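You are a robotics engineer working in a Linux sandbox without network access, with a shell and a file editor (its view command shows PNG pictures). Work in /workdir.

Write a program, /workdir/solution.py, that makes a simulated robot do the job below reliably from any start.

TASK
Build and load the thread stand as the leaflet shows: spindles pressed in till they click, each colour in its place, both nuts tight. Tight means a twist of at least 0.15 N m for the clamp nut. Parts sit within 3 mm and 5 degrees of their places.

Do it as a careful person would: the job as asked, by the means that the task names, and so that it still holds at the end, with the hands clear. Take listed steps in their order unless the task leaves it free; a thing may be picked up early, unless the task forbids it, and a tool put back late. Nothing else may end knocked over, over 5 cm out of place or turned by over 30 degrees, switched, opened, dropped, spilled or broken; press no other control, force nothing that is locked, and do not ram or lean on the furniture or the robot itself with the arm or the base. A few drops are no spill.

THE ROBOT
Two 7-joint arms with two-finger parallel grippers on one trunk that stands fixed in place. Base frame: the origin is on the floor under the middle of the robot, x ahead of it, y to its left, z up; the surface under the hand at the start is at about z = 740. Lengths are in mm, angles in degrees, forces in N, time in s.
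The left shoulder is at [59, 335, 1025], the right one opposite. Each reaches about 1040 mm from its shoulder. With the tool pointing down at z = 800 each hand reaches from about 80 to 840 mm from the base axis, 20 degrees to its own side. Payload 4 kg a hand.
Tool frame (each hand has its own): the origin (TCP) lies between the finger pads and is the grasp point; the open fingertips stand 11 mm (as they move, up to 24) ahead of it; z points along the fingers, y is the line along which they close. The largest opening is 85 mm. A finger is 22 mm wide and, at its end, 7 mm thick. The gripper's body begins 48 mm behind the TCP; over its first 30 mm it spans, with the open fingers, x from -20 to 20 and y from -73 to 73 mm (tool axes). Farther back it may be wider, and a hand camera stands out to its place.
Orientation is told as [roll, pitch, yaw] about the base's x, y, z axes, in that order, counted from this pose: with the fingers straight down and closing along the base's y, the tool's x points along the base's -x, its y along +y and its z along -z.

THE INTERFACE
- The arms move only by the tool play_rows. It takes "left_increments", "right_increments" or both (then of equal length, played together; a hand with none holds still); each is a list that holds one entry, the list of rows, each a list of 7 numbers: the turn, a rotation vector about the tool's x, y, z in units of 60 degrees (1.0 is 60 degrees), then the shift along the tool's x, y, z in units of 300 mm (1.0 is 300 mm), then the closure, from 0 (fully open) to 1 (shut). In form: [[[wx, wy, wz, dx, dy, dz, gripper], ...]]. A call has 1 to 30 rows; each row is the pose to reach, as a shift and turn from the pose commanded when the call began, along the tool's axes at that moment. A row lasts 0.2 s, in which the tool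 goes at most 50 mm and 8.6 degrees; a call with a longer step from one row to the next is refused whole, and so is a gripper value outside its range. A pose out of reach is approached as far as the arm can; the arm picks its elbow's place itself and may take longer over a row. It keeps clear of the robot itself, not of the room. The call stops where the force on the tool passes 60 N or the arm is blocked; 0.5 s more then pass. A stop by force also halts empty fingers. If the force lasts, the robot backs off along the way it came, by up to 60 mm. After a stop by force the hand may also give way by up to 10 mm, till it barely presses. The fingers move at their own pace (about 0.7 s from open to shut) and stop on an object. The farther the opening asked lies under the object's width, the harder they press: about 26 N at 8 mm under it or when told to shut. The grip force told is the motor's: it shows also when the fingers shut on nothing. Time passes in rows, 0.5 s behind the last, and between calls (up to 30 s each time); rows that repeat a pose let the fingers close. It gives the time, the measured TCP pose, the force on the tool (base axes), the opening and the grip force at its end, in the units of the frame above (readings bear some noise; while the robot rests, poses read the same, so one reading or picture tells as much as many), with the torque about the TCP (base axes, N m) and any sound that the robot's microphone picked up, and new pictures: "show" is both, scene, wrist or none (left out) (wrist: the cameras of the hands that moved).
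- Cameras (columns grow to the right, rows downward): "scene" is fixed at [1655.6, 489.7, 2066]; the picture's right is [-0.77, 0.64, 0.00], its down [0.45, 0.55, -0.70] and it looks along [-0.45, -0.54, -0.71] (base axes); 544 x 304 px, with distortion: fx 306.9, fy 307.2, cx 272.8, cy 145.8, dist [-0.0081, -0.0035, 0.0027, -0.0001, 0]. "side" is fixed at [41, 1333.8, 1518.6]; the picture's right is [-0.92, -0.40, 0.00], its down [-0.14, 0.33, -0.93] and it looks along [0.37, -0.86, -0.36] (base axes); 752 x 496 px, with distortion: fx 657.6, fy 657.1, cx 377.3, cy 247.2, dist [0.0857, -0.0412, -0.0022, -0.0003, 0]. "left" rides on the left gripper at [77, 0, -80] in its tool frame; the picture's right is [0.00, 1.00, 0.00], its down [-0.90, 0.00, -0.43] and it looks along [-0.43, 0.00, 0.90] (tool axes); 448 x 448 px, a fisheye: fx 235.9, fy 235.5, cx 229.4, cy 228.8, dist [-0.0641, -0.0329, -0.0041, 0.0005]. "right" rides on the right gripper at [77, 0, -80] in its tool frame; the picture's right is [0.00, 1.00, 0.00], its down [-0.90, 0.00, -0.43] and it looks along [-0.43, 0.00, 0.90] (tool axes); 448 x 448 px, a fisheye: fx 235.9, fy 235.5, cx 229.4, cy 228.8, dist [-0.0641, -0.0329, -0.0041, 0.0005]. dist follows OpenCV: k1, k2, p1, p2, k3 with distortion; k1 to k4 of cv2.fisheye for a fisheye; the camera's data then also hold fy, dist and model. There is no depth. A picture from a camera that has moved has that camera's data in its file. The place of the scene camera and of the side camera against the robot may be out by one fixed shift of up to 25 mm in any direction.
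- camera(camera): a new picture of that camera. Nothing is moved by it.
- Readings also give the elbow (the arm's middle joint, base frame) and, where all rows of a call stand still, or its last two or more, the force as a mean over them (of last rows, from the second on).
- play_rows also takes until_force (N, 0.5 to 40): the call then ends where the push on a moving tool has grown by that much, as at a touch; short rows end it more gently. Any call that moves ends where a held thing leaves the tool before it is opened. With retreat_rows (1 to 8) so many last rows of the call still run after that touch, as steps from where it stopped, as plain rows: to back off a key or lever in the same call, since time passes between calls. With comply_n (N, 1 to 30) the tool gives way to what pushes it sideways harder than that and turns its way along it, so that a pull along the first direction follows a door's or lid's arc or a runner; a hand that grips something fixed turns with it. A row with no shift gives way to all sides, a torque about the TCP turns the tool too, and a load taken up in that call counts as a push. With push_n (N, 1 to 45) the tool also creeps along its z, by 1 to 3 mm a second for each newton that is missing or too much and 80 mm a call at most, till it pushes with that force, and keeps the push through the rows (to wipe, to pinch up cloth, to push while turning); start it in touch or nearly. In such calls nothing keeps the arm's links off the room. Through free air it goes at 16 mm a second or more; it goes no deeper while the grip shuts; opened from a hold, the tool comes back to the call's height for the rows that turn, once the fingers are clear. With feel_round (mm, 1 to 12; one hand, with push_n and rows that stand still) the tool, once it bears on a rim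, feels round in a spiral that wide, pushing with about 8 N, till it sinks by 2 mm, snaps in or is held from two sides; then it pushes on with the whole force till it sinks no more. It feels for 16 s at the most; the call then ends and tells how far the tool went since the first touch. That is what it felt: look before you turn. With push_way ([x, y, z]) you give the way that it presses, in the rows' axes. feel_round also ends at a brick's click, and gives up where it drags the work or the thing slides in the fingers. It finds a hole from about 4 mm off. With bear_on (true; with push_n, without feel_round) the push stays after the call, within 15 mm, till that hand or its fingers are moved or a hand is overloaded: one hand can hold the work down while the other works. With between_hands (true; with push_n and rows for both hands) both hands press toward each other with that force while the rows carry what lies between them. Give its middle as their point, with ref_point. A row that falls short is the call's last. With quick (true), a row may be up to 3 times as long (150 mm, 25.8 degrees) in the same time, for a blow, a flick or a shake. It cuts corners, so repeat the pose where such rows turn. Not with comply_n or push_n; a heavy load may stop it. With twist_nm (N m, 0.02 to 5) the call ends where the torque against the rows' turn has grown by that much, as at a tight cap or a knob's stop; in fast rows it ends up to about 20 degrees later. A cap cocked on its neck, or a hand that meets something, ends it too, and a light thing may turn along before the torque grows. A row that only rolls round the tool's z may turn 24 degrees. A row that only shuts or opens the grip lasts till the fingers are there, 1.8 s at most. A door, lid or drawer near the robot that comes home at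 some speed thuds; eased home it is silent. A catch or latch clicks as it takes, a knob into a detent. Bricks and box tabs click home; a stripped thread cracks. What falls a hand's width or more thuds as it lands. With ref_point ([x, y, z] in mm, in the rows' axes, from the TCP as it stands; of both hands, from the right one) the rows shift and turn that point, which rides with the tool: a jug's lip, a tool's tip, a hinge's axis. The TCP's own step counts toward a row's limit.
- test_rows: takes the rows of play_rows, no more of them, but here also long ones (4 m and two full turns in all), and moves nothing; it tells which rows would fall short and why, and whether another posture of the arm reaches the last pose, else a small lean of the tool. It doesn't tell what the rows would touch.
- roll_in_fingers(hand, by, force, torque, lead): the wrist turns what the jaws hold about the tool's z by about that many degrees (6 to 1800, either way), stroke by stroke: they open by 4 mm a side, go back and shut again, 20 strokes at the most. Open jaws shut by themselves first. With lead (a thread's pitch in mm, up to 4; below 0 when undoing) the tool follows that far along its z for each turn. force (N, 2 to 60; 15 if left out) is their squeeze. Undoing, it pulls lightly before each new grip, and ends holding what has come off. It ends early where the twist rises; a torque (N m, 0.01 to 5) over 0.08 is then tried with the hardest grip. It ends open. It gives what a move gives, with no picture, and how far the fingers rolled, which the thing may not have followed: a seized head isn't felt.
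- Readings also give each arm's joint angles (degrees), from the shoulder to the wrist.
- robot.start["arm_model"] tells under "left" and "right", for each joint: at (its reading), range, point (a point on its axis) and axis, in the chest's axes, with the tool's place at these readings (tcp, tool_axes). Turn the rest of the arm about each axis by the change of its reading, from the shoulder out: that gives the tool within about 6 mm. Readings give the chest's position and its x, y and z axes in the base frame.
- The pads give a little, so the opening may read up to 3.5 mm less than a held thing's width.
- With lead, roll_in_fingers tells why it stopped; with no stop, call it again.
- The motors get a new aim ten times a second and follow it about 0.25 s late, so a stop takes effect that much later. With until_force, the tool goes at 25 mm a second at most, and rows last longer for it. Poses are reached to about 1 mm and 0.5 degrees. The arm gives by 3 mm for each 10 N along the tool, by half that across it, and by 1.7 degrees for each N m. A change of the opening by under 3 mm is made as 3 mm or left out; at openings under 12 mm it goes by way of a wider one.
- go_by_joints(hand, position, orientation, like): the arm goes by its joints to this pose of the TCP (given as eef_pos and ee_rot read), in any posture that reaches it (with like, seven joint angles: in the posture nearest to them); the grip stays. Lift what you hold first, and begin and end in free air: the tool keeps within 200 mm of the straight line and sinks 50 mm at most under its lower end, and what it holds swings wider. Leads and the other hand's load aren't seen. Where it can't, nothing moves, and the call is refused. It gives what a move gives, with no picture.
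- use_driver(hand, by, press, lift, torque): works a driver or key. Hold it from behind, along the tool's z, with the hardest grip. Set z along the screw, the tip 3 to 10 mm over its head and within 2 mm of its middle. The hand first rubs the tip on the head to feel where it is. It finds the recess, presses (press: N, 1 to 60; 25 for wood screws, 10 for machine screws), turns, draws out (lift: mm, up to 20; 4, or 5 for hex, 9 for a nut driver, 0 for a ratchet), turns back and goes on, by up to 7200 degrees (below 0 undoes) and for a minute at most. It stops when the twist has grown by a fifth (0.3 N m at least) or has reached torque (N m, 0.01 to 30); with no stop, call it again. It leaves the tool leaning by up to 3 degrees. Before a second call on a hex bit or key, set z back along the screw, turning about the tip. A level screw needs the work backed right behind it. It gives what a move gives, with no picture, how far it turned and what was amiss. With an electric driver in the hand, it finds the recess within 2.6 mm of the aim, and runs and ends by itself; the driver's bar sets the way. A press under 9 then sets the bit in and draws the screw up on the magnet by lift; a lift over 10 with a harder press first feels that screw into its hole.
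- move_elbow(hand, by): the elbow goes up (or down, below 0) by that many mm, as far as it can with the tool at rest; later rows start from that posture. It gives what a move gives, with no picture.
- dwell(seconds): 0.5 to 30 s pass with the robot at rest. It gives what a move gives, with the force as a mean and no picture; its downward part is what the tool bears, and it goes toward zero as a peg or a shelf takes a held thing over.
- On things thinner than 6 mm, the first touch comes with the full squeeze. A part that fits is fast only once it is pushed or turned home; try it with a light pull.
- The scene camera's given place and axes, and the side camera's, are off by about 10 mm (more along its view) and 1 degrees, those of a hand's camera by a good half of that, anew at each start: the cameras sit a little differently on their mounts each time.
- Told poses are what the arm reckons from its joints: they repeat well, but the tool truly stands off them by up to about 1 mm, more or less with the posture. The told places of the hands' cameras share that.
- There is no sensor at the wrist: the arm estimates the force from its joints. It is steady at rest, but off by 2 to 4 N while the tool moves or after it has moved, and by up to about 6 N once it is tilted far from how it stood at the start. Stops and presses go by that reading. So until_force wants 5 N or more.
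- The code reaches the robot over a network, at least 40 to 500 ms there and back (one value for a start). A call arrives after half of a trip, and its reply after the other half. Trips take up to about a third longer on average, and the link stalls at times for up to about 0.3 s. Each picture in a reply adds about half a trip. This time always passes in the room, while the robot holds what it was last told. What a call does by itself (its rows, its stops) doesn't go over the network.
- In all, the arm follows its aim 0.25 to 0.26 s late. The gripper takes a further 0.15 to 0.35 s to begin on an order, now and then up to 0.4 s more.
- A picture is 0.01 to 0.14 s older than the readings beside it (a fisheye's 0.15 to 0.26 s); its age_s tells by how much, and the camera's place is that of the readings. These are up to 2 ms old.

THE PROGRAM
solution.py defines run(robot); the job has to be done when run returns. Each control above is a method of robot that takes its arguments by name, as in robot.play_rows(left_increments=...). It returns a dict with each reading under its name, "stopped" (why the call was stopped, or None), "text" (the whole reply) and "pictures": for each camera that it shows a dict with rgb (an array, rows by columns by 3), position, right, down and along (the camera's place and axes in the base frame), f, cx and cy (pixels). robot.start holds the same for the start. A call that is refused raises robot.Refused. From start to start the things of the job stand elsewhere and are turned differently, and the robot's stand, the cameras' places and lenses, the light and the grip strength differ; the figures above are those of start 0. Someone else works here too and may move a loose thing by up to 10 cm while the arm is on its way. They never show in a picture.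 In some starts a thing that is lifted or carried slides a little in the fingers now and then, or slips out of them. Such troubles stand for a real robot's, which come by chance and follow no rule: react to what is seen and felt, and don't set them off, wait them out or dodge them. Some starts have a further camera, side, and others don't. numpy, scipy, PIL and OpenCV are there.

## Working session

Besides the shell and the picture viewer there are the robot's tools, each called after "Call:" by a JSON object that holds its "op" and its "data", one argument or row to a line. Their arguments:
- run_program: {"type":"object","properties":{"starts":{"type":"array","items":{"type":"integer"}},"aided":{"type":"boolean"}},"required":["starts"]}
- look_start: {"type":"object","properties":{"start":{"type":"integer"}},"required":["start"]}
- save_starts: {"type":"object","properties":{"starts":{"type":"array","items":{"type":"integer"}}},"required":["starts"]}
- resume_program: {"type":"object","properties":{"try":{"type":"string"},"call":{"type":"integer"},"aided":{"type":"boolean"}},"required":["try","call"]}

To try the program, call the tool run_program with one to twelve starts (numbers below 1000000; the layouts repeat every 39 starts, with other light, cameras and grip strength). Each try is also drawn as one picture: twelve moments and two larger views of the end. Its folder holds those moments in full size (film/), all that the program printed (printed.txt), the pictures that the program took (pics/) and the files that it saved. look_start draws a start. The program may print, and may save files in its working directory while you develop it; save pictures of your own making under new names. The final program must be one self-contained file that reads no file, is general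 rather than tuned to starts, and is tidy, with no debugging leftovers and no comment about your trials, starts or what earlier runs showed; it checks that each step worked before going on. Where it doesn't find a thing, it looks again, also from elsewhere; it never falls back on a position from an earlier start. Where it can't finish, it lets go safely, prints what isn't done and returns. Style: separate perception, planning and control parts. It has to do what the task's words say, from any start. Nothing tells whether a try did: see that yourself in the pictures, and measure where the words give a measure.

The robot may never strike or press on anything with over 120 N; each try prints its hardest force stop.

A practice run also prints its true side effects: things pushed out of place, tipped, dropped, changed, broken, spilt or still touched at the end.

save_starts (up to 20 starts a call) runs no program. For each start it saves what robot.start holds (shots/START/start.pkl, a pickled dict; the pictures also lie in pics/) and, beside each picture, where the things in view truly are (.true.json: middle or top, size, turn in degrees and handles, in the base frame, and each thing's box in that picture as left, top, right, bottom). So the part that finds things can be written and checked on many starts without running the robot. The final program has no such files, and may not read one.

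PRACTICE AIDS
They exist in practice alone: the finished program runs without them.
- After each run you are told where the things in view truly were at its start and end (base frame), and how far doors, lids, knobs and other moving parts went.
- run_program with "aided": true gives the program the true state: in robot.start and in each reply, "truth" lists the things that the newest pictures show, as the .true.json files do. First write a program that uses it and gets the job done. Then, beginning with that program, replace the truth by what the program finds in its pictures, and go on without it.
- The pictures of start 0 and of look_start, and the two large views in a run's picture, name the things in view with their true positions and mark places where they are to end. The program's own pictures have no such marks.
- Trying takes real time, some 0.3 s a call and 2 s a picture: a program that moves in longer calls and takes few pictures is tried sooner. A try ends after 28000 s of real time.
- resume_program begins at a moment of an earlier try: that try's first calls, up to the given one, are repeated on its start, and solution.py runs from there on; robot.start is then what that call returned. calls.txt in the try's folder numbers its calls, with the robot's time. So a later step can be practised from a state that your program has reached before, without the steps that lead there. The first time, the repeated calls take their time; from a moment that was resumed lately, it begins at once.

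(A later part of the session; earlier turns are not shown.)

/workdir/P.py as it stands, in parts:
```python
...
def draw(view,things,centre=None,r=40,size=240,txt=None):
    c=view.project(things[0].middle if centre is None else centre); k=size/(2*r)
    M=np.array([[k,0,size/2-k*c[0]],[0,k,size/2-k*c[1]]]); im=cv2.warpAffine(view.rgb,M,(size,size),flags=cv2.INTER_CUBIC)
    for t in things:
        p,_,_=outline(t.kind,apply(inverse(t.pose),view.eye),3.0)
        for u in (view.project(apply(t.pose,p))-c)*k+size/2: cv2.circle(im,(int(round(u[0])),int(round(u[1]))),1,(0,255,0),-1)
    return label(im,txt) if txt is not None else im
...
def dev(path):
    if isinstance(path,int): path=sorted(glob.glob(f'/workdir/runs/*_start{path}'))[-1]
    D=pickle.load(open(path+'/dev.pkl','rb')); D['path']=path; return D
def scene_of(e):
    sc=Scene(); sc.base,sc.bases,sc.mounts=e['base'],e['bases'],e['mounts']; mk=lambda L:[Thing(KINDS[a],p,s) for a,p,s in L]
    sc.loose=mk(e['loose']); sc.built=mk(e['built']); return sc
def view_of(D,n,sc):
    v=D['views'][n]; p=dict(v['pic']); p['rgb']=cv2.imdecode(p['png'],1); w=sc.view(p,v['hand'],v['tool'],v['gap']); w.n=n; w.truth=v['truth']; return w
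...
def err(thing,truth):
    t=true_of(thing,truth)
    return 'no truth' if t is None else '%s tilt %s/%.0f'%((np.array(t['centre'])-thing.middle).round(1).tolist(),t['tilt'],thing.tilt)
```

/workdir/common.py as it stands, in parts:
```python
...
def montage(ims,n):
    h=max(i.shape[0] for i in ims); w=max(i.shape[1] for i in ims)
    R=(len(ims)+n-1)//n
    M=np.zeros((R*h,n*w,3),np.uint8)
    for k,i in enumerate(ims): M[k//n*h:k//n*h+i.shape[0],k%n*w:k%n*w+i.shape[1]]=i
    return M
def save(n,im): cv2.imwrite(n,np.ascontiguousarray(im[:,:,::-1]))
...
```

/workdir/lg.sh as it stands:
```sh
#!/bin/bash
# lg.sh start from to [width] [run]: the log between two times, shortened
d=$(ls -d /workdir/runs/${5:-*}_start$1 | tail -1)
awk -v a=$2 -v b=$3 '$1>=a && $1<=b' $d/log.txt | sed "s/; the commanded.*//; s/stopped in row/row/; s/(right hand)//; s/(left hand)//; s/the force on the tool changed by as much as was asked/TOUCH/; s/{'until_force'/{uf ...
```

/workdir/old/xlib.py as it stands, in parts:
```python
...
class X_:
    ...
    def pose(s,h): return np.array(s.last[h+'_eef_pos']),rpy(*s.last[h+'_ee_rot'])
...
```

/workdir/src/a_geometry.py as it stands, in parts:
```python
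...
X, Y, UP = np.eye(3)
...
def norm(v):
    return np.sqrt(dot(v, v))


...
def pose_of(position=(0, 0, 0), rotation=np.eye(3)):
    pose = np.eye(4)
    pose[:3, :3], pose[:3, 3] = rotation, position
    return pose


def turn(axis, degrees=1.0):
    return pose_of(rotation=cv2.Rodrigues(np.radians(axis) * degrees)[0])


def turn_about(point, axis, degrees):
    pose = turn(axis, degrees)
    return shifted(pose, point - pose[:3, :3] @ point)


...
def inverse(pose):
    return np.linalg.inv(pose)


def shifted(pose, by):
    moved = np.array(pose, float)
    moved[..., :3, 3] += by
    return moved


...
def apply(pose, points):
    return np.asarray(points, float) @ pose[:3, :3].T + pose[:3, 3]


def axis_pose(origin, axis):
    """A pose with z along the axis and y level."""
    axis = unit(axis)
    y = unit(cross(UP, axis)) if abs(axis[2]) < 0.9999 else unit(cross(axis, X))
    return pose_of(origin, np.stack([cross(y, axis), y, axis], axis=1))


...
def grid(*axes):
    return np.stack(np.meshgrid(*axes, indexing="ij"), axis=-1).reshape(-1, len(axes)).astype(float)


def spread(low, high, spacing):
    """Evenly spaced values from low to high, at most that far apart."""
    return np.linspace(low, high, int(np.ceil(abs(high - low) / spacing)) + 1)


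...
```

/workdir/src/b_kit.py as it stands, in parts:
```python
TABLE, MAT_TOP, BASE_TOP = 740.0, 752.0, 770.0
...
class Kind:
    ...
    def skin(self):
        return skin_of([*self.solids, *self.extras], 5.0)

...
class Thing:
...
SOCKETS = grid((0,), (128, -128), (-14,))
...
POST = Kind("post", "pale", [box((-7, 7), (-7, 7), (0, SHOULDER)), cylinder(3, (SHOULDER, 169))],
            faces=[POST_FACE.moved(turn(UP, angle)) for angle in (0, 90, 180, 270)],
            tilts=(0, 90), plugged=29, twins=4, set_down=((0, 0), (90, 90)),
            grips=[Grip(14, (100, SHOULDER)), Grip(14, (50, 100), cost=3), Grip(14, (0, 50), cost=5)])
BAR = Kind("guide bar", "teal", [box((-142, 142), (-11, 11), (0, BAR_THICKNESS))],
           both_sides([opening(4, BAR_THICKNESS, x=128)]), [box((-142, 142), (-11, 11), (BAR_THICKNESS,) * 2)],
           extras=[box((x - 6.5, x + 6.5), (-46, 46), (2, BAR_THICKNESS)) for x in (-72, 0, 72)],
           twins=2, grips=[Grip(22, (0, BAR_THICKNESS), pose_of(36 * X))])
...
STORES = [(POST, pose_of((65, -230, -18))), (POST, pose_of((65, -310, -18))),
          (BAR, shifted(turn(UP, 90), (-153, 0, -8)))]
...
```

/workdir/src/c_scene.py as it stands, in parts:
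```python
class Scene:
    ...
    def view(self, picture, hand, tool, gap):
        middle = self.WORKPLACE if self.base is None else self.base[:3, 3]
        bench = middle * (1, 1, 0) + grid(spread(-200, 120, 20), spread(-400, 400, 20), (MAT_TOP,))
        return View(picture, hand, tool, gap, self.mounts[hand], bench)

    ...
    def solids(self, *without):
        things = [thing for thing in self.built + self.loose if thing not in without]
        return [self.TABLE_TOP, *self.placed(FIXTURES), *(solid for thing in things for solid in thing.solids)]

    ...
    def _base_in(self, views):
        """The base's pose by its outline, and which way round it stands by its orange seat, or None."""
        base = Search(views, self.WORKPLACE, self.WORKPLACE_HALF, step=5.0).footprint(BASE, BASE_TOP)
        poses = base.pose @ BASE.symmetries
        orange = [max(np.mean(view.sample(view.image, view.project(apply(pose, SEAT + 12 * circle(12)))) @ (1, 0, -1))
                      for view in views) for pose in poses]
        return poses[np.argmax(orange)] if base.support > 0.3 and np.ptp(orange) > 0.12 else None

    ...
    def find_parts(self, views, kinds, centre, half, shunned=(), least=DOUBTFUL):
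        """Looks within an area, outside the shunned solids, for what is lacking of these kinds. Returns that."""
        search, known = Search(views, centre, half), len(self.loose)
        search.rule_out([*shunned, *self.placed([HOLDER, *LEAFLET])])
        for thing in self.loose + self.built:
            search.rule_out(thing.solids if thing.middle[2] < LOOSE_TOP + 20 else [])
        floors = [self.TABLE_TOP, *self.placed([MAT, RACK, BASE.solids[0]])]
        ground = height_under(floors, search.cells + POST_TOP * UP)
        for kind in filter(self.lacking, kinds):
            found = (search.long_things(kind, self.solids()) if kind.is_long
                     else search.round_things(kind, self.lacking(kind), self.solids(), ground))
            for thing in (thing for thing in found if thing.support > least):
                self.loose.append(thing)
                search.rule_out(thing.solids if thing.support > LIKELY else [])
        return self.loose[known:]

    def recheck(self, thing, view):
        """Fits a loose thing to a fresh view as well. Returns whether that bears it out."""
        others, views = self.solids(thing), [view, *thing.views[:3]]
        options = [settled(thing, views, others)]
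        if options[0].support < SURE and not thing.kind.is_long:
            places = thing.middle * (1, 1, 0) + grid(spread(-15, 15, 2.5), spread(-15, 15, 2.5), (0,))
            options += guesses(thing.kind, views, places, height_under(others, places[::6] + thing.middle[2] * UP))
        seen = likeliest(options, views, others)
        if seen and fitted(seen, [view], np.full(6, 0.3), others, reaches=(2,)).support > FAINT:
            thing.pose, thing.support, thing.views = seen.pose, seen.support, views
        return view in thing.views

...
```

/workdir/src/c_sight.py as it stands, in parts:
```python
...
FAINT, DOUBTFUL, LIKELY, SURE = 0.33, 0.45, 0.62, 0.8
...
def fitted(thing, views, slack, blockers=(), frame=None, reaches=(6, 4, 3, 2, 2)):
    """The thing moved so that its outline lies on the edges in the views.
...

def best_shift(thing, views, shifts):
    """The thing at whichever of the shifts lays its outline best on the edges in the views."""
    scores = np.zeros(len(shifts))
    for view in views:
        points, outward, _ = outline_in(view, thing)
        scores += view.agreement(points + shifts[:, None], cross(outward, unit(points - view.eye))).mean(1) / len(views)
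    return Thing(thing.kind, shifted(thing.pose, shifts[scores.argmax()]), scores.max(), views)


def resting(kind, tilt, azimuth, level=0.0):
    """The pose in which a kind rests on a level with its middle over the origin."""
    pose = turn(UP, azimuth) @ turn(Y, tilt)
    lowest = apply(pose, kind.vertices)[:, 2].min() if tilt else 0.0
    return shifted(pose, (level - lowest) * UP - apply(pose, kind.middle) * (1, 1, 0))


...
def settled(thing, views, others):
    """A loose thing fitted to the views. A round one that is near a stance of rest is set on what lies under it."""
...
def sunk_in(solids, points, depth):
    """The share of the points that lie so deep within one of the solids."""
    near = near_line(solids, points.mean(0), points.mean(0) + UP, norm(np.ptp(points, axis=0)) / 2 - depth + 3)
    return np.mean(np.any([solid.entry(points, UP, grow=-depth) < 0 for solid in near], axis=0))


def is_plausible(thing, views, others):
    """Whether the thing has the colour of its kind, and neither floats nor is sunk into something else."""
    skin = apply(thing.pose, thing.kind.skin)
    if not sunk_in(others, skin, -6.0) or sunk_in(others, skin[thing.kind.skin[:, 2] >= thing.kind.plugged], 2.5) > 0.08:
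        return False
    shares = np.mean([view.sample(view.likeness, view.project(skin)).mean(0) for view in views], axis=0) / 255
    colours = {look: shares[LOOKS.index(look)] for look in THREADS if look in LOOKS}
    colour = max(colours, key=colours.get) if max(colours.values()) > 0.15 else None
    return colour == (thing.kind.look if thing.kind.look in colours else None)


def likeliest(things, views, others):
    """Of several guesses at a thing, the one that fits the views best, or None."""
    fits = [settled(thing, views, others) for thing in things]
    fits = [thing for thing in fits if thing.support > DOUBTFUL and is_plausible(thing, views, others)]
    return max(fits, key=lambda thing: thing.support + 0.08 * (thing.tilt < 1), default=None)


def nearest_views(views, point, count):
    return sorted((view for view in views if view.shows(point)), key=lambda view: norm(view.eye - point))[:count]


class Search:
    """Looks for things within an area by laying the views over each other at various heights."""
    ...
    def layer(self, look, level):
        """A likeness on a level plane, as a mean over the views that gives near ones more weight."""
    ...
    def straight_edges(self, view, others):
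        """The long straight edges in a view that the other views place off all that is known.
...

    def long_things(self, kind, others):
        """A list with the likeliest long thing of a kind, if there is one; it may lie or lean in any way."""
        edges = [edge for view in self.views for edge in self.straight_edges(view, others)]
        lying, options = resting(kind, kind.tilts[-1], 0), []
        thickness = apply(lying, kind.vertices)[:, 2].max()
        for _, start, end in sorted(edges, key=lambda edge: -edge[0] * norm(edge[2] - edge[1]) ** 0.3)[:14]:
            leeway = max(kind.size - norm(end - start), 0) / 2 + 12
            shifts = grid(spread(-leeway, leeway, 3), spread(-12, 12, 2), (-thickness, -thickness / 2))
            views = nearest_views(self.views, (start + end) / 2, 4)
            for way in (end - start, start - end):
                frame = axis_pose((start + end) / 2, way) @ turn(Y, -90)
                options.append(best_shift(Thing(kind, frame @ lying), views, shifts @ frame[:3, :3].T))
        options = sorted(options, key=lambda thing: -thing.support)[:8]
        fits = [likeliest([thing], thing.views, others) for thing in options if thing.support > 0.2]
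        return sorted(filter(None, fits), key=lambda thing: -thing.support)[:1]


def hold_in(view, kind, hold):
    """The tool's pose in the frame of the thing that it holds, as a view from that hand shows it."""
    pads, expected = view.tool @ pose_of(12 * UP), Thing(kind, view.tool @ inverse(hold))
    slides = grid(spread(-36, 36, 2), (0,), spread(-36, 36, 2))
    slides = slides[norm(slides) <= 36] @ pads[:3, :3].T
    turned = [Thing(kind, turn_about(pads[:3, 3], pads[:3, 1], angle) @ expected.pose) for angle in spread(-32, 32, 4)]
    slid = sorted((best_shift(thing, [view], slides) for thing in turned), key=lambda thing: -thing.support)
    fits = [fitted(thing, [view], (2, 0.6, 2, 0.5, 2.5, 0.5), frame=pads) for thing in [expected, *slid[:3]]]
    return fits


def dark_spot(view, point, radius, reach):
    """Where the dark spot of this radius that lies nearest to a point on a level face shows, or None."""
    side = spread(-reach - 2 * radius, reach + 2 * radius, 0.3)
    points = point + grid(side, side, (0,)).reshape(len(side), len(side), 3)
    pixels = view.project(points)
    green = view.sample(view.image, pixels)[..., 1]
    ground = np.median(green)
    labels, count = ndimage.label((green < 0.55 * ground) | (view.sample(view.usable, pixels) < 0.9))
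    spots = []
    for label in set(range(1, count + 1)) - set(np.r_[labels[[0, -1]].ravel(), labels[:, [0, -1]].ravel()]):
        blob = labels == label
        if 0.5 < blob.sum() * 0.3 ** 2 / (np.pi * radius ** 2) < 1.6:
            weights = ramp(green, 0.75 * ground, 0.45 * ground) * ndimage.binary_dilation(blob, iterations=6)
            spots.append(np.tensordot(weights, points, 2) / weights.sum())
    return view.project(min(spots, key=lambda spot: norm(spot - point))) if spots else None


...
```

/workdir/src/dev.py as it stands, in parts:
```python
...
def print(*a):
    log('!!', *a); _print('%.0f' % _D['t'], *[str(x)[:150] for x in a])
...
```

```bash
cd /workdir && grep -H "leant" runs/014_start*/log.txt | cut -c1-330 | head -5; grep -H feel_round runs/014_start*/log.txt | grep -v "stopped in" | sed 's/runs.014_//; s/.log.txt//; s/> play//; s/the [a-z]* tool went since the first touch//' | cut -c1-150
```

```text
runs/014_start13/log.txt: 117.0     > play r 30  [604.5,135.4,836.0] [3.0,70.0,-78.0] F [-1.0,-1.0,-2.0] gap 12.7 ['the right forearm leant on something, up to 19 N']
runs/014_start13/log.txt: 118.0     > play r 2  [603.6,135.7,833.7] [2.0,70.0,-78.0] F [0.0,-1.0,-1.0] gap 12.7 ['the right forearm leant on something, up to 22 N']
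runs/014_start13/log.txt: 120.5     > play r 7 {'until_force': 10.0} [614.7,130.2,818.0] [5.0,70.0,-77.0] F [-0.0,-0.0,0.0] gap 12.7 ['the right forearm leant on something, up to 47 N', 'hardest press of base, trunk or arm so far: 47 N', "stopped in row 7 (right hand): the force on the tool changed by as much as was asked; the c
runs/014_start13/log.txt: 134.3     > play r 6 {'push_n': 25.0, 'feel_round': 6.0} [606.7,145.2,816.7] [5.0,70.0,-79.0] F [1.0,-2.0,-2.0] gap 12.7 ['the right tool went since the first touch: [-9.2, 14.8, -1.3]', 'the right forearm leant on something, up to 49 N', 'hardest press of base, trunk or arm so far: 47 N']
runs/014_start13/log.txt: 141.3     > play r 30  [452.4,-199.1,808.1] [0.0,-12.0,125.0] F [-1.0,-1.0,-1.0] gap 12.7 ['the right forearm leant on something, up to 26 N', 'hardest press of base, trunk or arm so far: 47 N']
start0:1118.0      r 6 {'push_n': 12.0, 'feel_round': 6.0} [509.0,-190.1,945.2] [1.0,0.0,87.0] F [-3.0,-5.0,8.0] gap 24.8 [': [1.9, 0.8, -5.7]']
start12: 979.2      l 6 {'push_n': 12.0, 'feel_round': 6.0} [467.9,-86.2,824.1] [0.0,-10.0,31.0] F [-3.0,1.0,5.0] gap 38.0 [': [3.4, 0.8, -0.5]']
start13: 134.3      r 6 {'push_n': 25.0, 'feel_round': 6.0} [606.7,145.2,816.7] [5.0,70.0,-79.0] F [1.0,-2.0,-2.0] gap 12.7 [': [-9.2, 14.8, -1.3]', '
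start17: 155.3      l 6 {'push_n': 25.0, 'feel_round': 6.0} [568.7,-75.4,817.9] [1.0,61.0,-170.0] F [1.0,-0.0,5.0] gap 12.9 [': [-7.9, -7.7, -0.9]']
start17: 208.4      l 6 {'push_n': 25.0, 'feel_round': 6.0} [567.5,-70.1,820.2] [1.0,61.0,-177.0] F [3.0,-2.0,4.0] gap 12.9 [': [-8.0, -6.7, -1.9]']
start20: 715.1      l 6 {'push_n': 12.0, 'feel_round': 6.0} [558.8,170.9,893.2] [-2.0,-31.0,-90.0] F [-11.0,1.0,9.0] gap 14.1 [': [3.6, 3.4, -3.2]']
start3: 122.3      r 6 {'push_n': 25.0, 'feel_round': 6.0} [557.7,-15.1,806.8] [2.0,61.0,-56.0] F [1.0,13.0,5.0] gap 12.7 [': [2.7, -4.5, -1.4]']
start3: 449.3      r 6 {'push_n': 25.0, 'feel_round': 6.0} [466.6,-61.0,809.2] [-0.0,-22.0,-107.0] F [-4.0,-6.0,11.0] gap 12.7 [': [0.6, 2.0, -0.2]']
start3: 844.5      r 6 {'push_n': 12.0, 'feel_round': 6.0} [506.3,72.1,928.5] [0.0,1.0,-90.0] F [-3.0,-1.0,6.0] gap 14.0 [': [0.3, 6.6, -2.2]']
start3: 869.5      r 6 {'push_n': 12.0, 'feel_round': 6.0} [570.9,-381.6,905.3] [-1.0,1.0,-178.0] F [5.0,6.0,6.0] gap 14.3 [': [0.3, -4.6, -2.1]']
start3:1068.7      r 6 {'push_n': 12.0, 'feel_round': 6.0} [489.1,61.9,891.7] [-0.0,51.0,180.0] F [2.0,-1.0,7.0] gap 14.0 [': [-8.3, 0.0, -2.1]', 'the
start3:1134.3      r 6 {'push_n': 12.0, 'feel_round': 6.0} [496.6,55.2,896.9] [-8.0,-71.0,6.0] F [1.0,-3.0,5.0] gap 15.1 [': [-3.9, -0.4, -2.7]']
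start3:1190.2      r 6 {'push_n': 12.0, 'feel_round': 6.0} [511.6,48.9,890.7] [0.0,50.0,-88.0] F [2.0,2.0,4.0] gap 14.0 [': [6.1, -2.8, -12.2]']
start3:1244.7      r 6 {'push_n': 12.0, 'feel_round': 6.0} [485.7,57.6,927.3] [-4.0,-70.0,1.0] F [0.0,-2.0,5.0] gap 15.6 [': [-4.3, -1.2, -3.5]']
start3:1295.4      r 6 {'push_n': 12.0, 'feel_round': 6.0} [487.3,58.6,926.7] [-4.0,-70.0,2.0] F [0.0,-4.0,4.0] gap 15.6 [': [-2.9, -0.3, -3.6]']
start5: 346.9      l 6 {'push_n': 25.0, 'feel_round': 6.0} [447.8,-123.2,801.7] [2.0,60.0,-149.0] F [-3.0,-10.0,8.0] gap 12.7 [': [-0.6, 1.7, -0.6]']
start5: 674.5      l 6 {'push_n': 12.0, 'feel_round': 6.0} [535.9,-187.3,826.7] [0.0,51.0,-170.0] F [-6.0,-3.0,8.0] gap 39.5 [': [-1.0, 1.5, -0.2]']
start6: 892.2      r 6 {'push_n': 12.0, 'feel_round': 6.0} [506.6,25.7,949.1] [-0.0,-10.0,90.0] F [-3.0,-1.0,8.0] gap 22.0 [': [1.2, 6.6, 0.0]']
```

```bash
cd /workdir && ./lg.sh 13 100 152 210 014; ./lg.sh 3 1040 1070 210 014 | tail -4; ls runs/014_start13 runs/014_start13/film; grep -E "base|calib|fixt" runs/014_start13/log.txt | head -4 | cut -c1-250
```

```text
 103.5 r 14 [459.7,-214.4,862.3] [0,-11,124] F [-1,-1,-1] gap 85.2 
 103.5 recheck True view 23 0.90 moved [-0.2,0.1,0.6] true-seen [0.9,-0.2,-0] tilt 82/81
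 105.3 r 1 [459.7,-214.3,862.3] [0,-11,124] F [-1,-0,-1] gap 27.3 
 106.3 r 2 [458.5,-215.4,826.6] [0,-11,124] F [-0,-1,-0] gap 27.3 
 108.7 r 9 {uf: 10} [455.5,-208.8,793.4] [0,-11,124] F [-1,-1,1] gap 27.3 
 110.1 r 1 [455.5,-208.9,793.4] [0,-11,124] F [-1,-1,1] gap 12.7 
 117 r 30 [604.5,135.4,836] [3,70,-78] F [-1,-1,-2] gap 12.7 [the right forearm leant on something, up to 19 N]
 118 r 2 [603.6,135.7,833.7] [2,70,-78] F [0,-1,-1] gap 12.7 [the right forearm leant on something, up to 22 N]
 118 hold view 24 change [0,0,0] 0 true-seen [-0.6,-0.1,-0.7] tilt 1/1
 120.5 r 7 {uf: 10} [614.7,130.2,818] [5,70,-77] F [-0,-0,0] gap 12.7 [the right forearm leant on something, up to 47 N, hp: 47 N, "row 7 : TOUCH
 120.5 height 9.5
 134.3 r 6 {push_n: 25, feel_round: 6} [606.7,145.2,816.7] [5,70,-79] F [1,-2,-2] gap 12.7 [went: [-9.2, 14.8, -1.3], the right forearm leant on something, up to 49 N, hp: 47 N]
 134.3 height 8.1
 134.3 !! Setback with spindle 1: it does not go home
 141.3 r 30 [452.4,-199.1,808.1] [0,-12,125] F [-1,-1,-1] gap 12.7 [the right forearm leant on something, up to 26 N, hp: 47 N]
 142.3 r 2 [453.3,-202.2,808.8] [-0,-12,125] F [-1,-0,-1] gap 12.7 [hp: 47 N]
 142.3 hold view 25 change [0,0,0] 0 true-seen [1.3,-3.7,-1.4] tilt 79/82
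 144 r 6 {uf: 10} [453.4,-203.1,800.3] [-0,-12,124] F [-1,-1,-0] gap 12.7 [hp: 47 N, "row 5 : TOUCH
 144 height 7.3
 145.2 r 1 [453.3,-203.1,800.4] [0,-12,124] F [-1,-1,-1] gap 26.4 [hp: 47 N]
 146.8 r 4 [457,-209.1,869.7] [0,-12,124] F [-1,-1,-2] gap 26.4 [hp: 47 N]
 148.4 r 1 [457.1,-209.3,870.1] [0,-12,124] F [-1,-1,-1] gap 85.2 [hp: 47 N]
 148.4 PLAN spindle 1 right direct cost 5.8 from [446,-195,771] tilt 81 tool 11 70 hold [18.9,0,41.2] w 12.9 26.9 26.9 1.9s
 151.8 r 3 [460.6,-216.8,862.5] [-0,-11,124] F [-1,0,-0] gap 85.2 [hp: 47 N]
 151.8 recheck False view 27 0.90 moved [0,0,0] true-seen [-8.1,-2.2,-0] tilt 83/81
 151.8 !! Setback with spindle 1: it is not where it was seen
1051.5 height 17.1
1068.7 r 6 {push_n: 12, feel_round: 6} [489.1,61.9,891.7] [-0,51,180] F [2,-1,7] gap 14 [went: [-8.3, 0, -2.1], the right forearm leant on something, up to 27 N]
1068.7 height 15.1
1068.7 !! Setback with the left post: it does not go home
runs/014_start13:
calls.txt
dev.pkl
film
film.png
log.txt
pics
printed.txt
solution.py

runs/014_start13/film:
00_0s.png
01_20s.png
02_42s.png
03_63s.png
04_104s.png
05_134s.png
06_170s.png
07_209s.png
08_264s.png
09_311s.png
10_386s.png
11_431s.png
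  13.5 base False
  16.3 base False
  19.9 base [545.5,86.4,770.2]
  51.2 fixtures [('base', '[0.0,0.0,0.0]', '-0.1', '0.0'), ('mat', '[52.4,1.0,-30.2]', '-1.1', '0.3'), ('rack', '[-144.6,-479.1,-18.2]', '-89.9', '0.08'), ('post holder', '[380.0,-413.0,-18.3]', '1.0', '0.23'), ('leaflet', '[239.2,212.6,-18.2]', '-0.
```

```bash
cd /workdir && ls runs/014_start3/film; ./lg.sh 3 1013 1080 200 014; head -c 600 runs/014_start3/calls.txt
```

```text
00_0s.png
01_38s.png
02_89s.png
03_129s.png
04_197s.png
05_301s.png
06_427s.png
07_595s.png
08_826s.png
09_965s.png
10_1134s.png
11_1314s.png
1013 r 29 [589.1,-373.7,860.2] [-0,-20,-2] F [-1,0,1] gap 85.3 
1013 recheck True view 150 0.85 moved [0.3,0.1,-1.8] true-seen [18.1,0.1,-6.2] tilt 102/78
1013 !! Setback with the left post: it lies otherwise than it seemed
1013 PLAN the left post right direct cost 5.2 from [633,-375,778] tilt 78 tool 28 50 hold [7.7,0,119.7] w 14 28 28 0.4s
1014.9 r 2 [588.4,-373.2,905.7] [-0,-20,-2] F [0,1,-1] gap 85.3 
1016.6 > go_b r 0 [588.9,-373.7,905.8] [0,-20,-2] F [1,0,-2] gap 85.3 
1023.3 r 30 [586.3,-375.1,884] [-6,7,-168] F [-0,0,-2] gap 85.3 
1029.9 r 30 [583.2,-376.9,862.2] [-6,-22,27] F [1,0,-2] gap 85.3 
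1031.9 r 7 [584.3,-376.9,859] [3,-28,-2] F [-0,-0,-0] gap 85.3 
1031.9 recheck True view 151 0.90 moved [-0.1,0.1,-0.9] true-seen [18.2,-0,-5.2] tilt 102/78
1033.8 r 1 [584.2,-376.9,858.8] [3,-28,-2] F [-0,-0,-0] gap 28.1 
1034.7 r 2 [582.8,-377.2,822.2] [3,-28,-2] F [-0,1,0] gap 28.1 
1037.1 r 9 {uf: 10} [599.9,-375.2,791.4] [3,-28,-2] F [0,0,0] gap 28.1 
1038.3 r 1 [600,-375.5,792.5] [3,-28,-2] F [-0,1,0] gap 14 
1045.4 r 30 [428.2,-134.5,932.9] [10,24,144] F [0,-0,-0] gap 14 
1049.2 r 16 [497.3,61.9,913.6] [-0,50,180] F [-1,0,-2] gap 14 
1049.2 hold view 152 change [0,0,0] 0 true-seen [-0.3,0,-18.3] tilt 179/1
1051.5 r 11 {uf: 10} [497.4,61.9,893.8] [-0,50,180] F [2,1,-1] gap 14 ["row 8 : TOUCH
1051.5 height 17.1
1068.7 r 6 {push_n: 12, feel_round: 6} [489.1,61.9,891.7] [-0,51,180] F [2,-1,7] gap 14 [went: [-8.3, 0, -2.1], the right forearm leant on something, up to 27 N]
1068.7 height 15.1
1068.7 !! Setback with the left post: it does not go home
1071.3 r 4 [488.7,62.3,962] [0,50,-180] F [1,1,-5] gap 14 
1076.4 > go_b r 0 [489.3,61.9,966.5] [-0,51,180] F [1,-0,-2] gap 14 
1077.6 r 1 [489,61.9,968] [-1,50,180] F [1,0,-2] gap 14 
1079.1 > go_b r 0 [489,61.8,966.7] [-0,51,180] F [1,1,-4] gap 14 
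1 3.7 s play_rows
2 8.9 s play_rows
3 8.9 s camera
4 12.0 s play_rows
5 12.1 s camera
6 14.2 s play_rows
7 14.2 s camera
8 16.3 s play_rows
9 16.4 s camera
10 19.3 s play_rows
11 19.4 s camera
12 21.5 s play_rows
13 21.5 s camera
14 24.0 s play_rows
15 24.1 s camera
16 26.4 s play_rows
17 29.6 s play_rows
18 29.7 s camera
19 31.8 s play_rows
20 31.8 s camera
21 33.7 s play_rows
22 33.8 s camera
23 35.7 s play_rows
24 35.8 s camera
25 37.9 s play_rows
26 37.9 s camera
27 40.0 s play_rows
28 40.0 s camera
29 45.1 s play_rows
30 45.1 s camera
31 47.4 s play_rows
32 47.5 s camera
33 51.6 s play_ro
```

```bash
cd /workdir && python3 - <<'EOF'
import re
def sub(path, old, new, count=1):
    s=open(path).read(); assert old in s, (path, old[:60]); open(path,'w').write(s.replace(old,new,count))
p='src/c_sight.py'; s=open(p).read()
a=s.index('def hold_in('); b=s.index('def dark_spot(')
s=s[:a]+'''def hold_in(view, kind, hold):
    """The tool's pose in the frame of the thing that it holds, or None if that does not show about where it was."""
    expected = Thing(kind, view.tool @ inverse(hold))
    seen = fitted(expected, [view], (2, 0.6, 2, 0.5, 2.5, 0.5), frame=view.tool @ pose_of(12 * UP))
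    return inverse(seen.pose) @ view.tool if seen.support > DOUBTFUL else None


'''+s[b:]
a=s.index('    def long_things(');  b=s.index('def hold_in(')
s=s[:a]+'''    def lying(self, kind, others):
        """Guesses at a long thing that lies or leans along one of the straight edges."""
        edges = [edge for view in self.views for edge in self.straight_edges(view, others)]
        stance = resting(kind, kind.tilts[-1], 0)
        thickness = apply(stance, kind.vertices)[:, 2].max()
        for _, start, end in sorted(edges, key=lambda edge: -edge[0] * norm(edge[2] - edge[1]) ** 0.3)[:14]:
            leeway = max(kind.size - norm(end - start), 0) / 2 + 12
            shifts = grid(spread(-leeway, leeway, 3), spread(-12, 12, 2), (-thickness, -thickness / 2))
            views = nearest_views(self.views, (start + end) / 2, 4)
            for way in (end - start, start - end):
                frame = axis_pose((start + end) / 2, way) @ turn(Y, -90)
                yield best_shift(Thing(kind, frame @ stance), views, shifts @ frame[:3, :3].T)

    def standing(self, kind):
        """Guesses at a long thing that stands on the mat, where its look shows at all heights."""
        layers = [self.layer(kind.look, MAT_TOP + height) for height in spread(10, kind.size - 30, 30)]
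        score = self.open * cv2.GaussianBlur(np.min(layers, axis=0), (0, 0), 1.5)
        spot = self.cells.reshape(-1, 3)[score.argmax()] + MAT_TOP * UP
        views = nearest_views(self.views, spot, 4)
        for azimuth in range(0, 90, 15) if views else ():
            yield best_shift(Thing(kind, shifted(turn(UP, azimuth), spot)), views, level_shifts(10))

    def long_things(self, kind, stored, others):
        """A list with the likeliest long thing of a kind, if there is one: in a store, or in any other way."""
        options = [*self.lying(kind, others), *(self.standing(kind) if kind is POST else ())]
        options = sorted((thing for thing in options if thing.support > 0.2), key=lambda thing: -thing.support)[:8]
        options += [Thing(kind, pose, views=nearest_views(self.views, pose[:3, 3], 4)) for pose in stored]
        fits = [likeliest([thing], thing.views, others) for thing in options if thing.views]
        return sorted(filter(None, fits), key=lambda thing: -thing.support)[:1]


'''+s[b:]
s=s.replace('''def best_shift(thing''','''def level_shifts(reach):
    return grid(spread(-reach, reach, 2.5), spread(-reach, reach, 2.5), (0,))


def best_shift(thing''')
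s=s.replace('''    if not sunk_in(others, skin, -6.0) or sunk_in(others, skin[thing.kind.skin[:, 2] >= thing.kind.plugged], 2.5) > 0.08:
''','''    unplugged = skin[thing.kind.skin[:, 2] >= thing.kind.plugged]
    if not sunk_in(others, skin, -6.0) or sunk_in(others, unplugged, 2.5) > 0.08:
''')
open(p,'w').write(s)

p='src/c_scene.py'
sub(p,'''            found = (search.long_things(kind, self.solids()) if kind.is_long
''','''            stored = [self.base @ pose for other, pose in STORES if other is kind]
            found = (search.long_things(kind, stored, self.solids()) if kind.is_long
''')
sub(p,'''        options = [settled(thing, views, others)]
        if options[0].support < SURE and not thing.kind.is_long:
            places = thing.middle * (1, 1, 0) + grid(spread(-15, 15, 2.5), spread(-15, 15, 2.5), (0,))
''','''        options = [settled(thing, views, others)]
        if thing.kind.is_long:
            turns = [turn_about(thing.middle, UP, 0), turn_about(thing.middle, thing.pose[:3, 1], 180)]
            options += [best_shift(Thing(thing.kind, motion @ thing.pose), views, shifts_of(thing))
                        for motion in turns[:1 + (thing.tilt > 45)]]
        elif options[0].support < SURE:
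            places = thing.middle * (1, 1, 0) + level_shifts(15)
''')
EOF
cat t24.py t26.py
```

```text
from P import *
# all rechecks
for s in sys.argv[1:]:
    D=dev(int(s)); S=[]
    for e in D['events']:
        if e['name']=='recheck':
            sc=scene_of(e); th=sc.loose[e['index']]; v=view_of(D,e['views'][0],sc); th.views=[view_of(D,k,sc) for k in e['earlier']]; m=th.middle; before=err(th,v.truth); tb=true_of(th,v.truth)
            t=time.time(); r=sc.recheck(th,v); t=time.time()-t; tr=true_of(th,v.truth); S.append(th.support if r else 0)
            bad=tr and (norm(th.middle-tr['centre'])>2.8 or min(abs(tr['tilt']-th.tilt),abs(180-tr['tilt']-th.tilt))>3)
            if not r or bad or th.support<0.65: print(s,v.n,th.kind.name,r,'%.2f'%th.support,'before',before,'after',err(th,v.truth),'%.1fs'%t)
        if e['name']=='in_place':
            sc=scene_of(e); th=sc.built[e['index']]; V=[view_of(D,k,sc) for k in e['views']]
            seen=fitted(th,V,(1.5,1.5,1.5,1,1,1),sc.solids(th))
            if seen.support<0.6 or norm(seen.middle-th.middle)>2.5: print('   in place',s,V[0].n,th.kind.name,'%.2f'%seen.support,(seen.middle-th.middle).round(1))
    print('==',s,len(S),np.median(S).round(2))
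from P import *
# long things: t26.py start:firstview[:kind]
ims=[]
for a in sys.argv[1:]:
    s,n,*k=a.split(':'); s,n=int(s),int(n); D=dev(s); e=[e for e in D['events'] if e['name']=='search' and e['views'][0]==n][-1]
    sc=scene_of(e); V=[view_of(D,k,sc) for k in e['views']]; kind=BAR if k else POST
    sc.loose=[t for t in sc.loose if t.kind is not BAR]+([] if k else [Thing(BAR,sc.base@STORES[2][1])])
    if n==1 and not k: sc.loose=[t for t in sc.loose if t.kind is not POST]
    t=time.time(); th=(Search(V,e['centre'],e['half']).long_things(kind,sc.solids())+[None])[0]; T=sum((v.truth for v in V),[])
    print(a,len(V),'%.1fs'%(time.time()-t),th and (th.middle.round(),round(th.support,2),err(th,T),'roll',round(np.degrees(np.arcsin(np.abs(th.pose[2,:2]).min())))))
    if th: ims+=[draw(v,[th],r=110,size=300,txt=a) for v in (th.views*3)[:3]]
save('v/a.png',montage(ims,6))
```

```bash
cd /workdir && export OMP_NUM_THREADS=1 && python3 - <<'EOF'
def sub(path, old, new, count=1):
    s=open(path).read(); assert old in s, (path, old[:60]); open(path,'w').write(s.replace(old,new,count))
p='src/c_scene.py'
sub(p,'''            turns = [turn_about(thing.middle, UP, 0), turn_about(thing.middle, thing.pose[:3, 1], 180)]
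            options += [best_shift(Thing(thing.kind, motion @ thing.pose), views, shifts_of(thing))
                        for motion in turns[:1 + (thing.tilt > 45)]]
''','''            for flip in (0, 180) if thing.tilt > 45 else (0,):
                pose = turn_about(thing.middle, thing.pose[:3, 1], flip) @ thing.pose
                options.append(best_shift(Thing(thing.kind, pose), views, level_shifts(20)))
''')
sub('t26.py','long_things(kind,sc.solids())','long_things(kind,[],sc.solids())')
EOF
cat > t30.py <<'EOF'
from P import *
# rechecks of long things; standing posts found without their store; follow_base
for s in sys.argv[1:]:
    D=dev(int(s)); out=[]
    for e in D['events']:
        if e['name']=='recheck':
            sc=scene_of(e); th=sc.loose[e['index']]
            if not th.kind.is_long: continue
            v=view_of(D,e['views'][0],sc); th.views=[view_of(D,k,sc) for k in e['earlier']]; r=sc.recheck(th,v)
            out.append('%s:%d %s %.2f %s'%(th.kind.name[:4],v.n,'TF'[not r],th.support,err(th,v.truth).replace(' ','')))
    print(s,' | '.join(out))
    e=[e for e in D['events'] if e['name']=='search'][0]; sc=scene_of(e); V=[view_of(D,k,sc) for k in e['views']]; sc.loose=[]
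    t=time.time(); se=Search(V,apply(sc.base,(65,-230,0)),(190,190)); G=sorted(se.standing(POST),key=lambda t:-t.support); f=likeliest(G[:2],G[0].views,sc.solids())
    print('   standing',G[0].support.round(2),f and (f.support.round(2),err(f,sum((v.truth for v in V),[]))),'%.1fs'%(time.time()-t))
    out=[]
    for e in [e for e in D['events'] if e['name']=='search' and len(e['views'])==3]:
        sc=scene_of(e); V=[view_of(D,k,sc) for k in e['views']]
        if norm(e['centre'][:2]-sc.base[:2,3])>170: continue
        b=sc._base_in(V); out.append('%d:%s'%(V[0].n,None if b is None else norm(apply(b,SOCKETS)-apply(sc.bases[V[0].hand],SOCKETS)).max().round(1)))
    print('   follow',out)
EOF
(timeout 500 python3 t30.py 0 3 6 17 > tmp/a.txt 2>&1 &  timeout 500 python3 t30.py 5 9 12 20 13 > tmp/b.txt 2>&1; wait); cat tmp/a.txt tmp/b.txt | cut -c1-520
```

```text
0 post:94 T 0.79 [-1.3,0.6,-0.2]tilt0/0 | post:97 T 0.88 [-1.1,-0.1,-0.2]tilt0/0 | guid:100 T 0.81 [-1.7,-5.7,-2.1]tilt0/0
   standing 0.01 None 1.7s
   follow ['62:0.8']
3 post:89 T 0.80 [-0.1,0.9,-0.8]tilt0/0 | post:98 T 0.73 [-0.7,1.6,-0.8]tilt0/0 | post:102 F 0.72 [80.6,1.2,-64.8]tilt102/0 | post:150 T 0.80 [18.5,-0.1,-4.2]tilt102/79 | post:151 T 0.92 [18.2,-0.2,-4.6]tilt102/78 | post:155 T 0.95 [0.4,0.6,-0.5]tilt102/102 | post:159 T 0.93 [0.2,-0.1,-0.6]tilt103/102 | post:163 T 0.91 [18.9,1.0,-4.2]tilt102/78 | post:167 T 0.95 [0.2,1.9,-4.0]tilt103/103
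   standing 0.0 None 1.6s
   follow ['32:0.6', '49:0.3', '92:None', '95:None']
6 post:89 T 0.88 [0.2,-5.5,-0.6]tilt0/0 | post:92 T 0.92 [-0.2,-0.9,-0.6]tilt0/0 | guid:95 T 0.91 [0.1,0.2,0.1]tilt0/0 | guid:99 T 0.95 [-0.2,-8.8,-6.1]tilt0/0
   standing -0.0 None 1.5s
   follow ['106:0.8']
17 
   standing -0.0 None 1.6s
   follow ['43:0.3', '93:0.2']
5 post:85 T 0.84 [-0.8,-6.9,-1.0]tilt0/0 | post:88 T 0.84 [-0.3,-3.8,-1.0]tilt0/0
   standing 0.01 None 1.9s
   follow ['63:0.3']
9 post:92 T 0.86 [-11.6,0.4,-1.0]tilt0/0 | post:95 T 0.81 [-0.6,-3.4,-1.0]tilt0/0 | guid:98 T 0.88 [-1.0,-0.8,-0.8]tilt0/0
   standing -0.02 None 1.6s
   follow []
12 post:101 T 0.79 [-0.1,0.1,-1.4]tilt0/0 | post:104 T 0.75 [0.5,0.6,-1.4]tilt0/0 | guid:107 T 0.84 [1.0,-0.0,-2.1]tilt0/0
   standing 0.03 None 1.5s
   follow []
20 post:74 T 0.84 [-0.9,-2.5,-1.0]tilt0/0 | post:77 T 0.78 [-0.4,-5.3,-1.0]tilt0/0 | guid:80 T 0.87 [-1.5,-2.1,-1.7]tilt0/0
   standing 0.03 None 1.7s
   follow []
13 
   standing -0.02 None 1.6s
   follow []
```

```bash
cd /workdir && export OMP_NUM_THREADS=1 && cat t18.py t20.py; cat > t31.py <<'EOF'
from P import *
ims=[]
for a in sys.argv[1:]:
    s,n=map(int,a.split(':')); D=dev(s); e=[e for e in D['events'] if e['name']=='recheck' and e['views'][0]==n][0]
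    sc=scene_of(e); th=sc.loose[e['index']]; v=view_of(D,n,sc); th.views=[view_of(D,k,sc) for k in e['earlier']]; sc.recheck(th,v)
    im=draw(v,[th],r=200 if th.kind is BAR else 130,size=480,txt=a); ims.append(im)
save('v/a.png',montage(ims,3))
EOF
timeout 200 python3 t31.py 9:92 6:89 0:100 6:99 3:151 3:155
```

```text
from P import *
# replays rechecks: t18.py start:view ...
ims=[]
for a in sys.argv[1:]:
    s,n=map(int,a.split(':')); D=dev(s); e=[e for e in D['events'] if e['name']=='recheck' and e['views'][0]==n][0]
    sc=scene_of(e); th=sc.loose[e['index']]; v=view_of(D,n,sc); th.views=[view_of(D,k,sc) for k in e['earlier']]; earlier=list(th.views)
    if th.kind is BAR and D['path'].count('014'): th.pose=sc.base@STORES[2][1]; th.views=[]
    old=Thing(th.kind,th.pose.copy()); others=sc.solids(th); V=[v]+th.views[:3]
    seen=settled(th,V,others); one=fitted(seen,[v],(2,2,.1,.05,.05,.05),others,reaches=(3,2,2))
    print(a,th.kind.name,e['earlier'],'support',round(seen.support,2),round(one.support,2),is_plausible(seen,V,others),err(old,v.truth),'>',err(seen,v.truth),'->',sc.recheck(th,v),err(th,v.truth))
    r=200 if th.kind.is_long else 50
    ims+=[draw(v,[old],r=r,size=300,txt=a),draw(v,[seen],old.middle,r=r,size=300)]
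    ims+=[draw(earlier[0],[seen],old.middle,r=r*.6,size=300)] if earlier else [ims[-1]*0]
save('v/a.png',montage(ims,6 if len(ims)>9 else 3))
from P import *
# t20.py start views... : raw views
s=sys.argv[1]; D=dev(int(s) if s.isdigit() else s)
ims=[label(cv2.imdecode(D['views'][int(n)]['pic']['png'],1),n) for n in sys.argv[2:]]
save('v/a.png',montage(ims,min(len(ims),4)))
```

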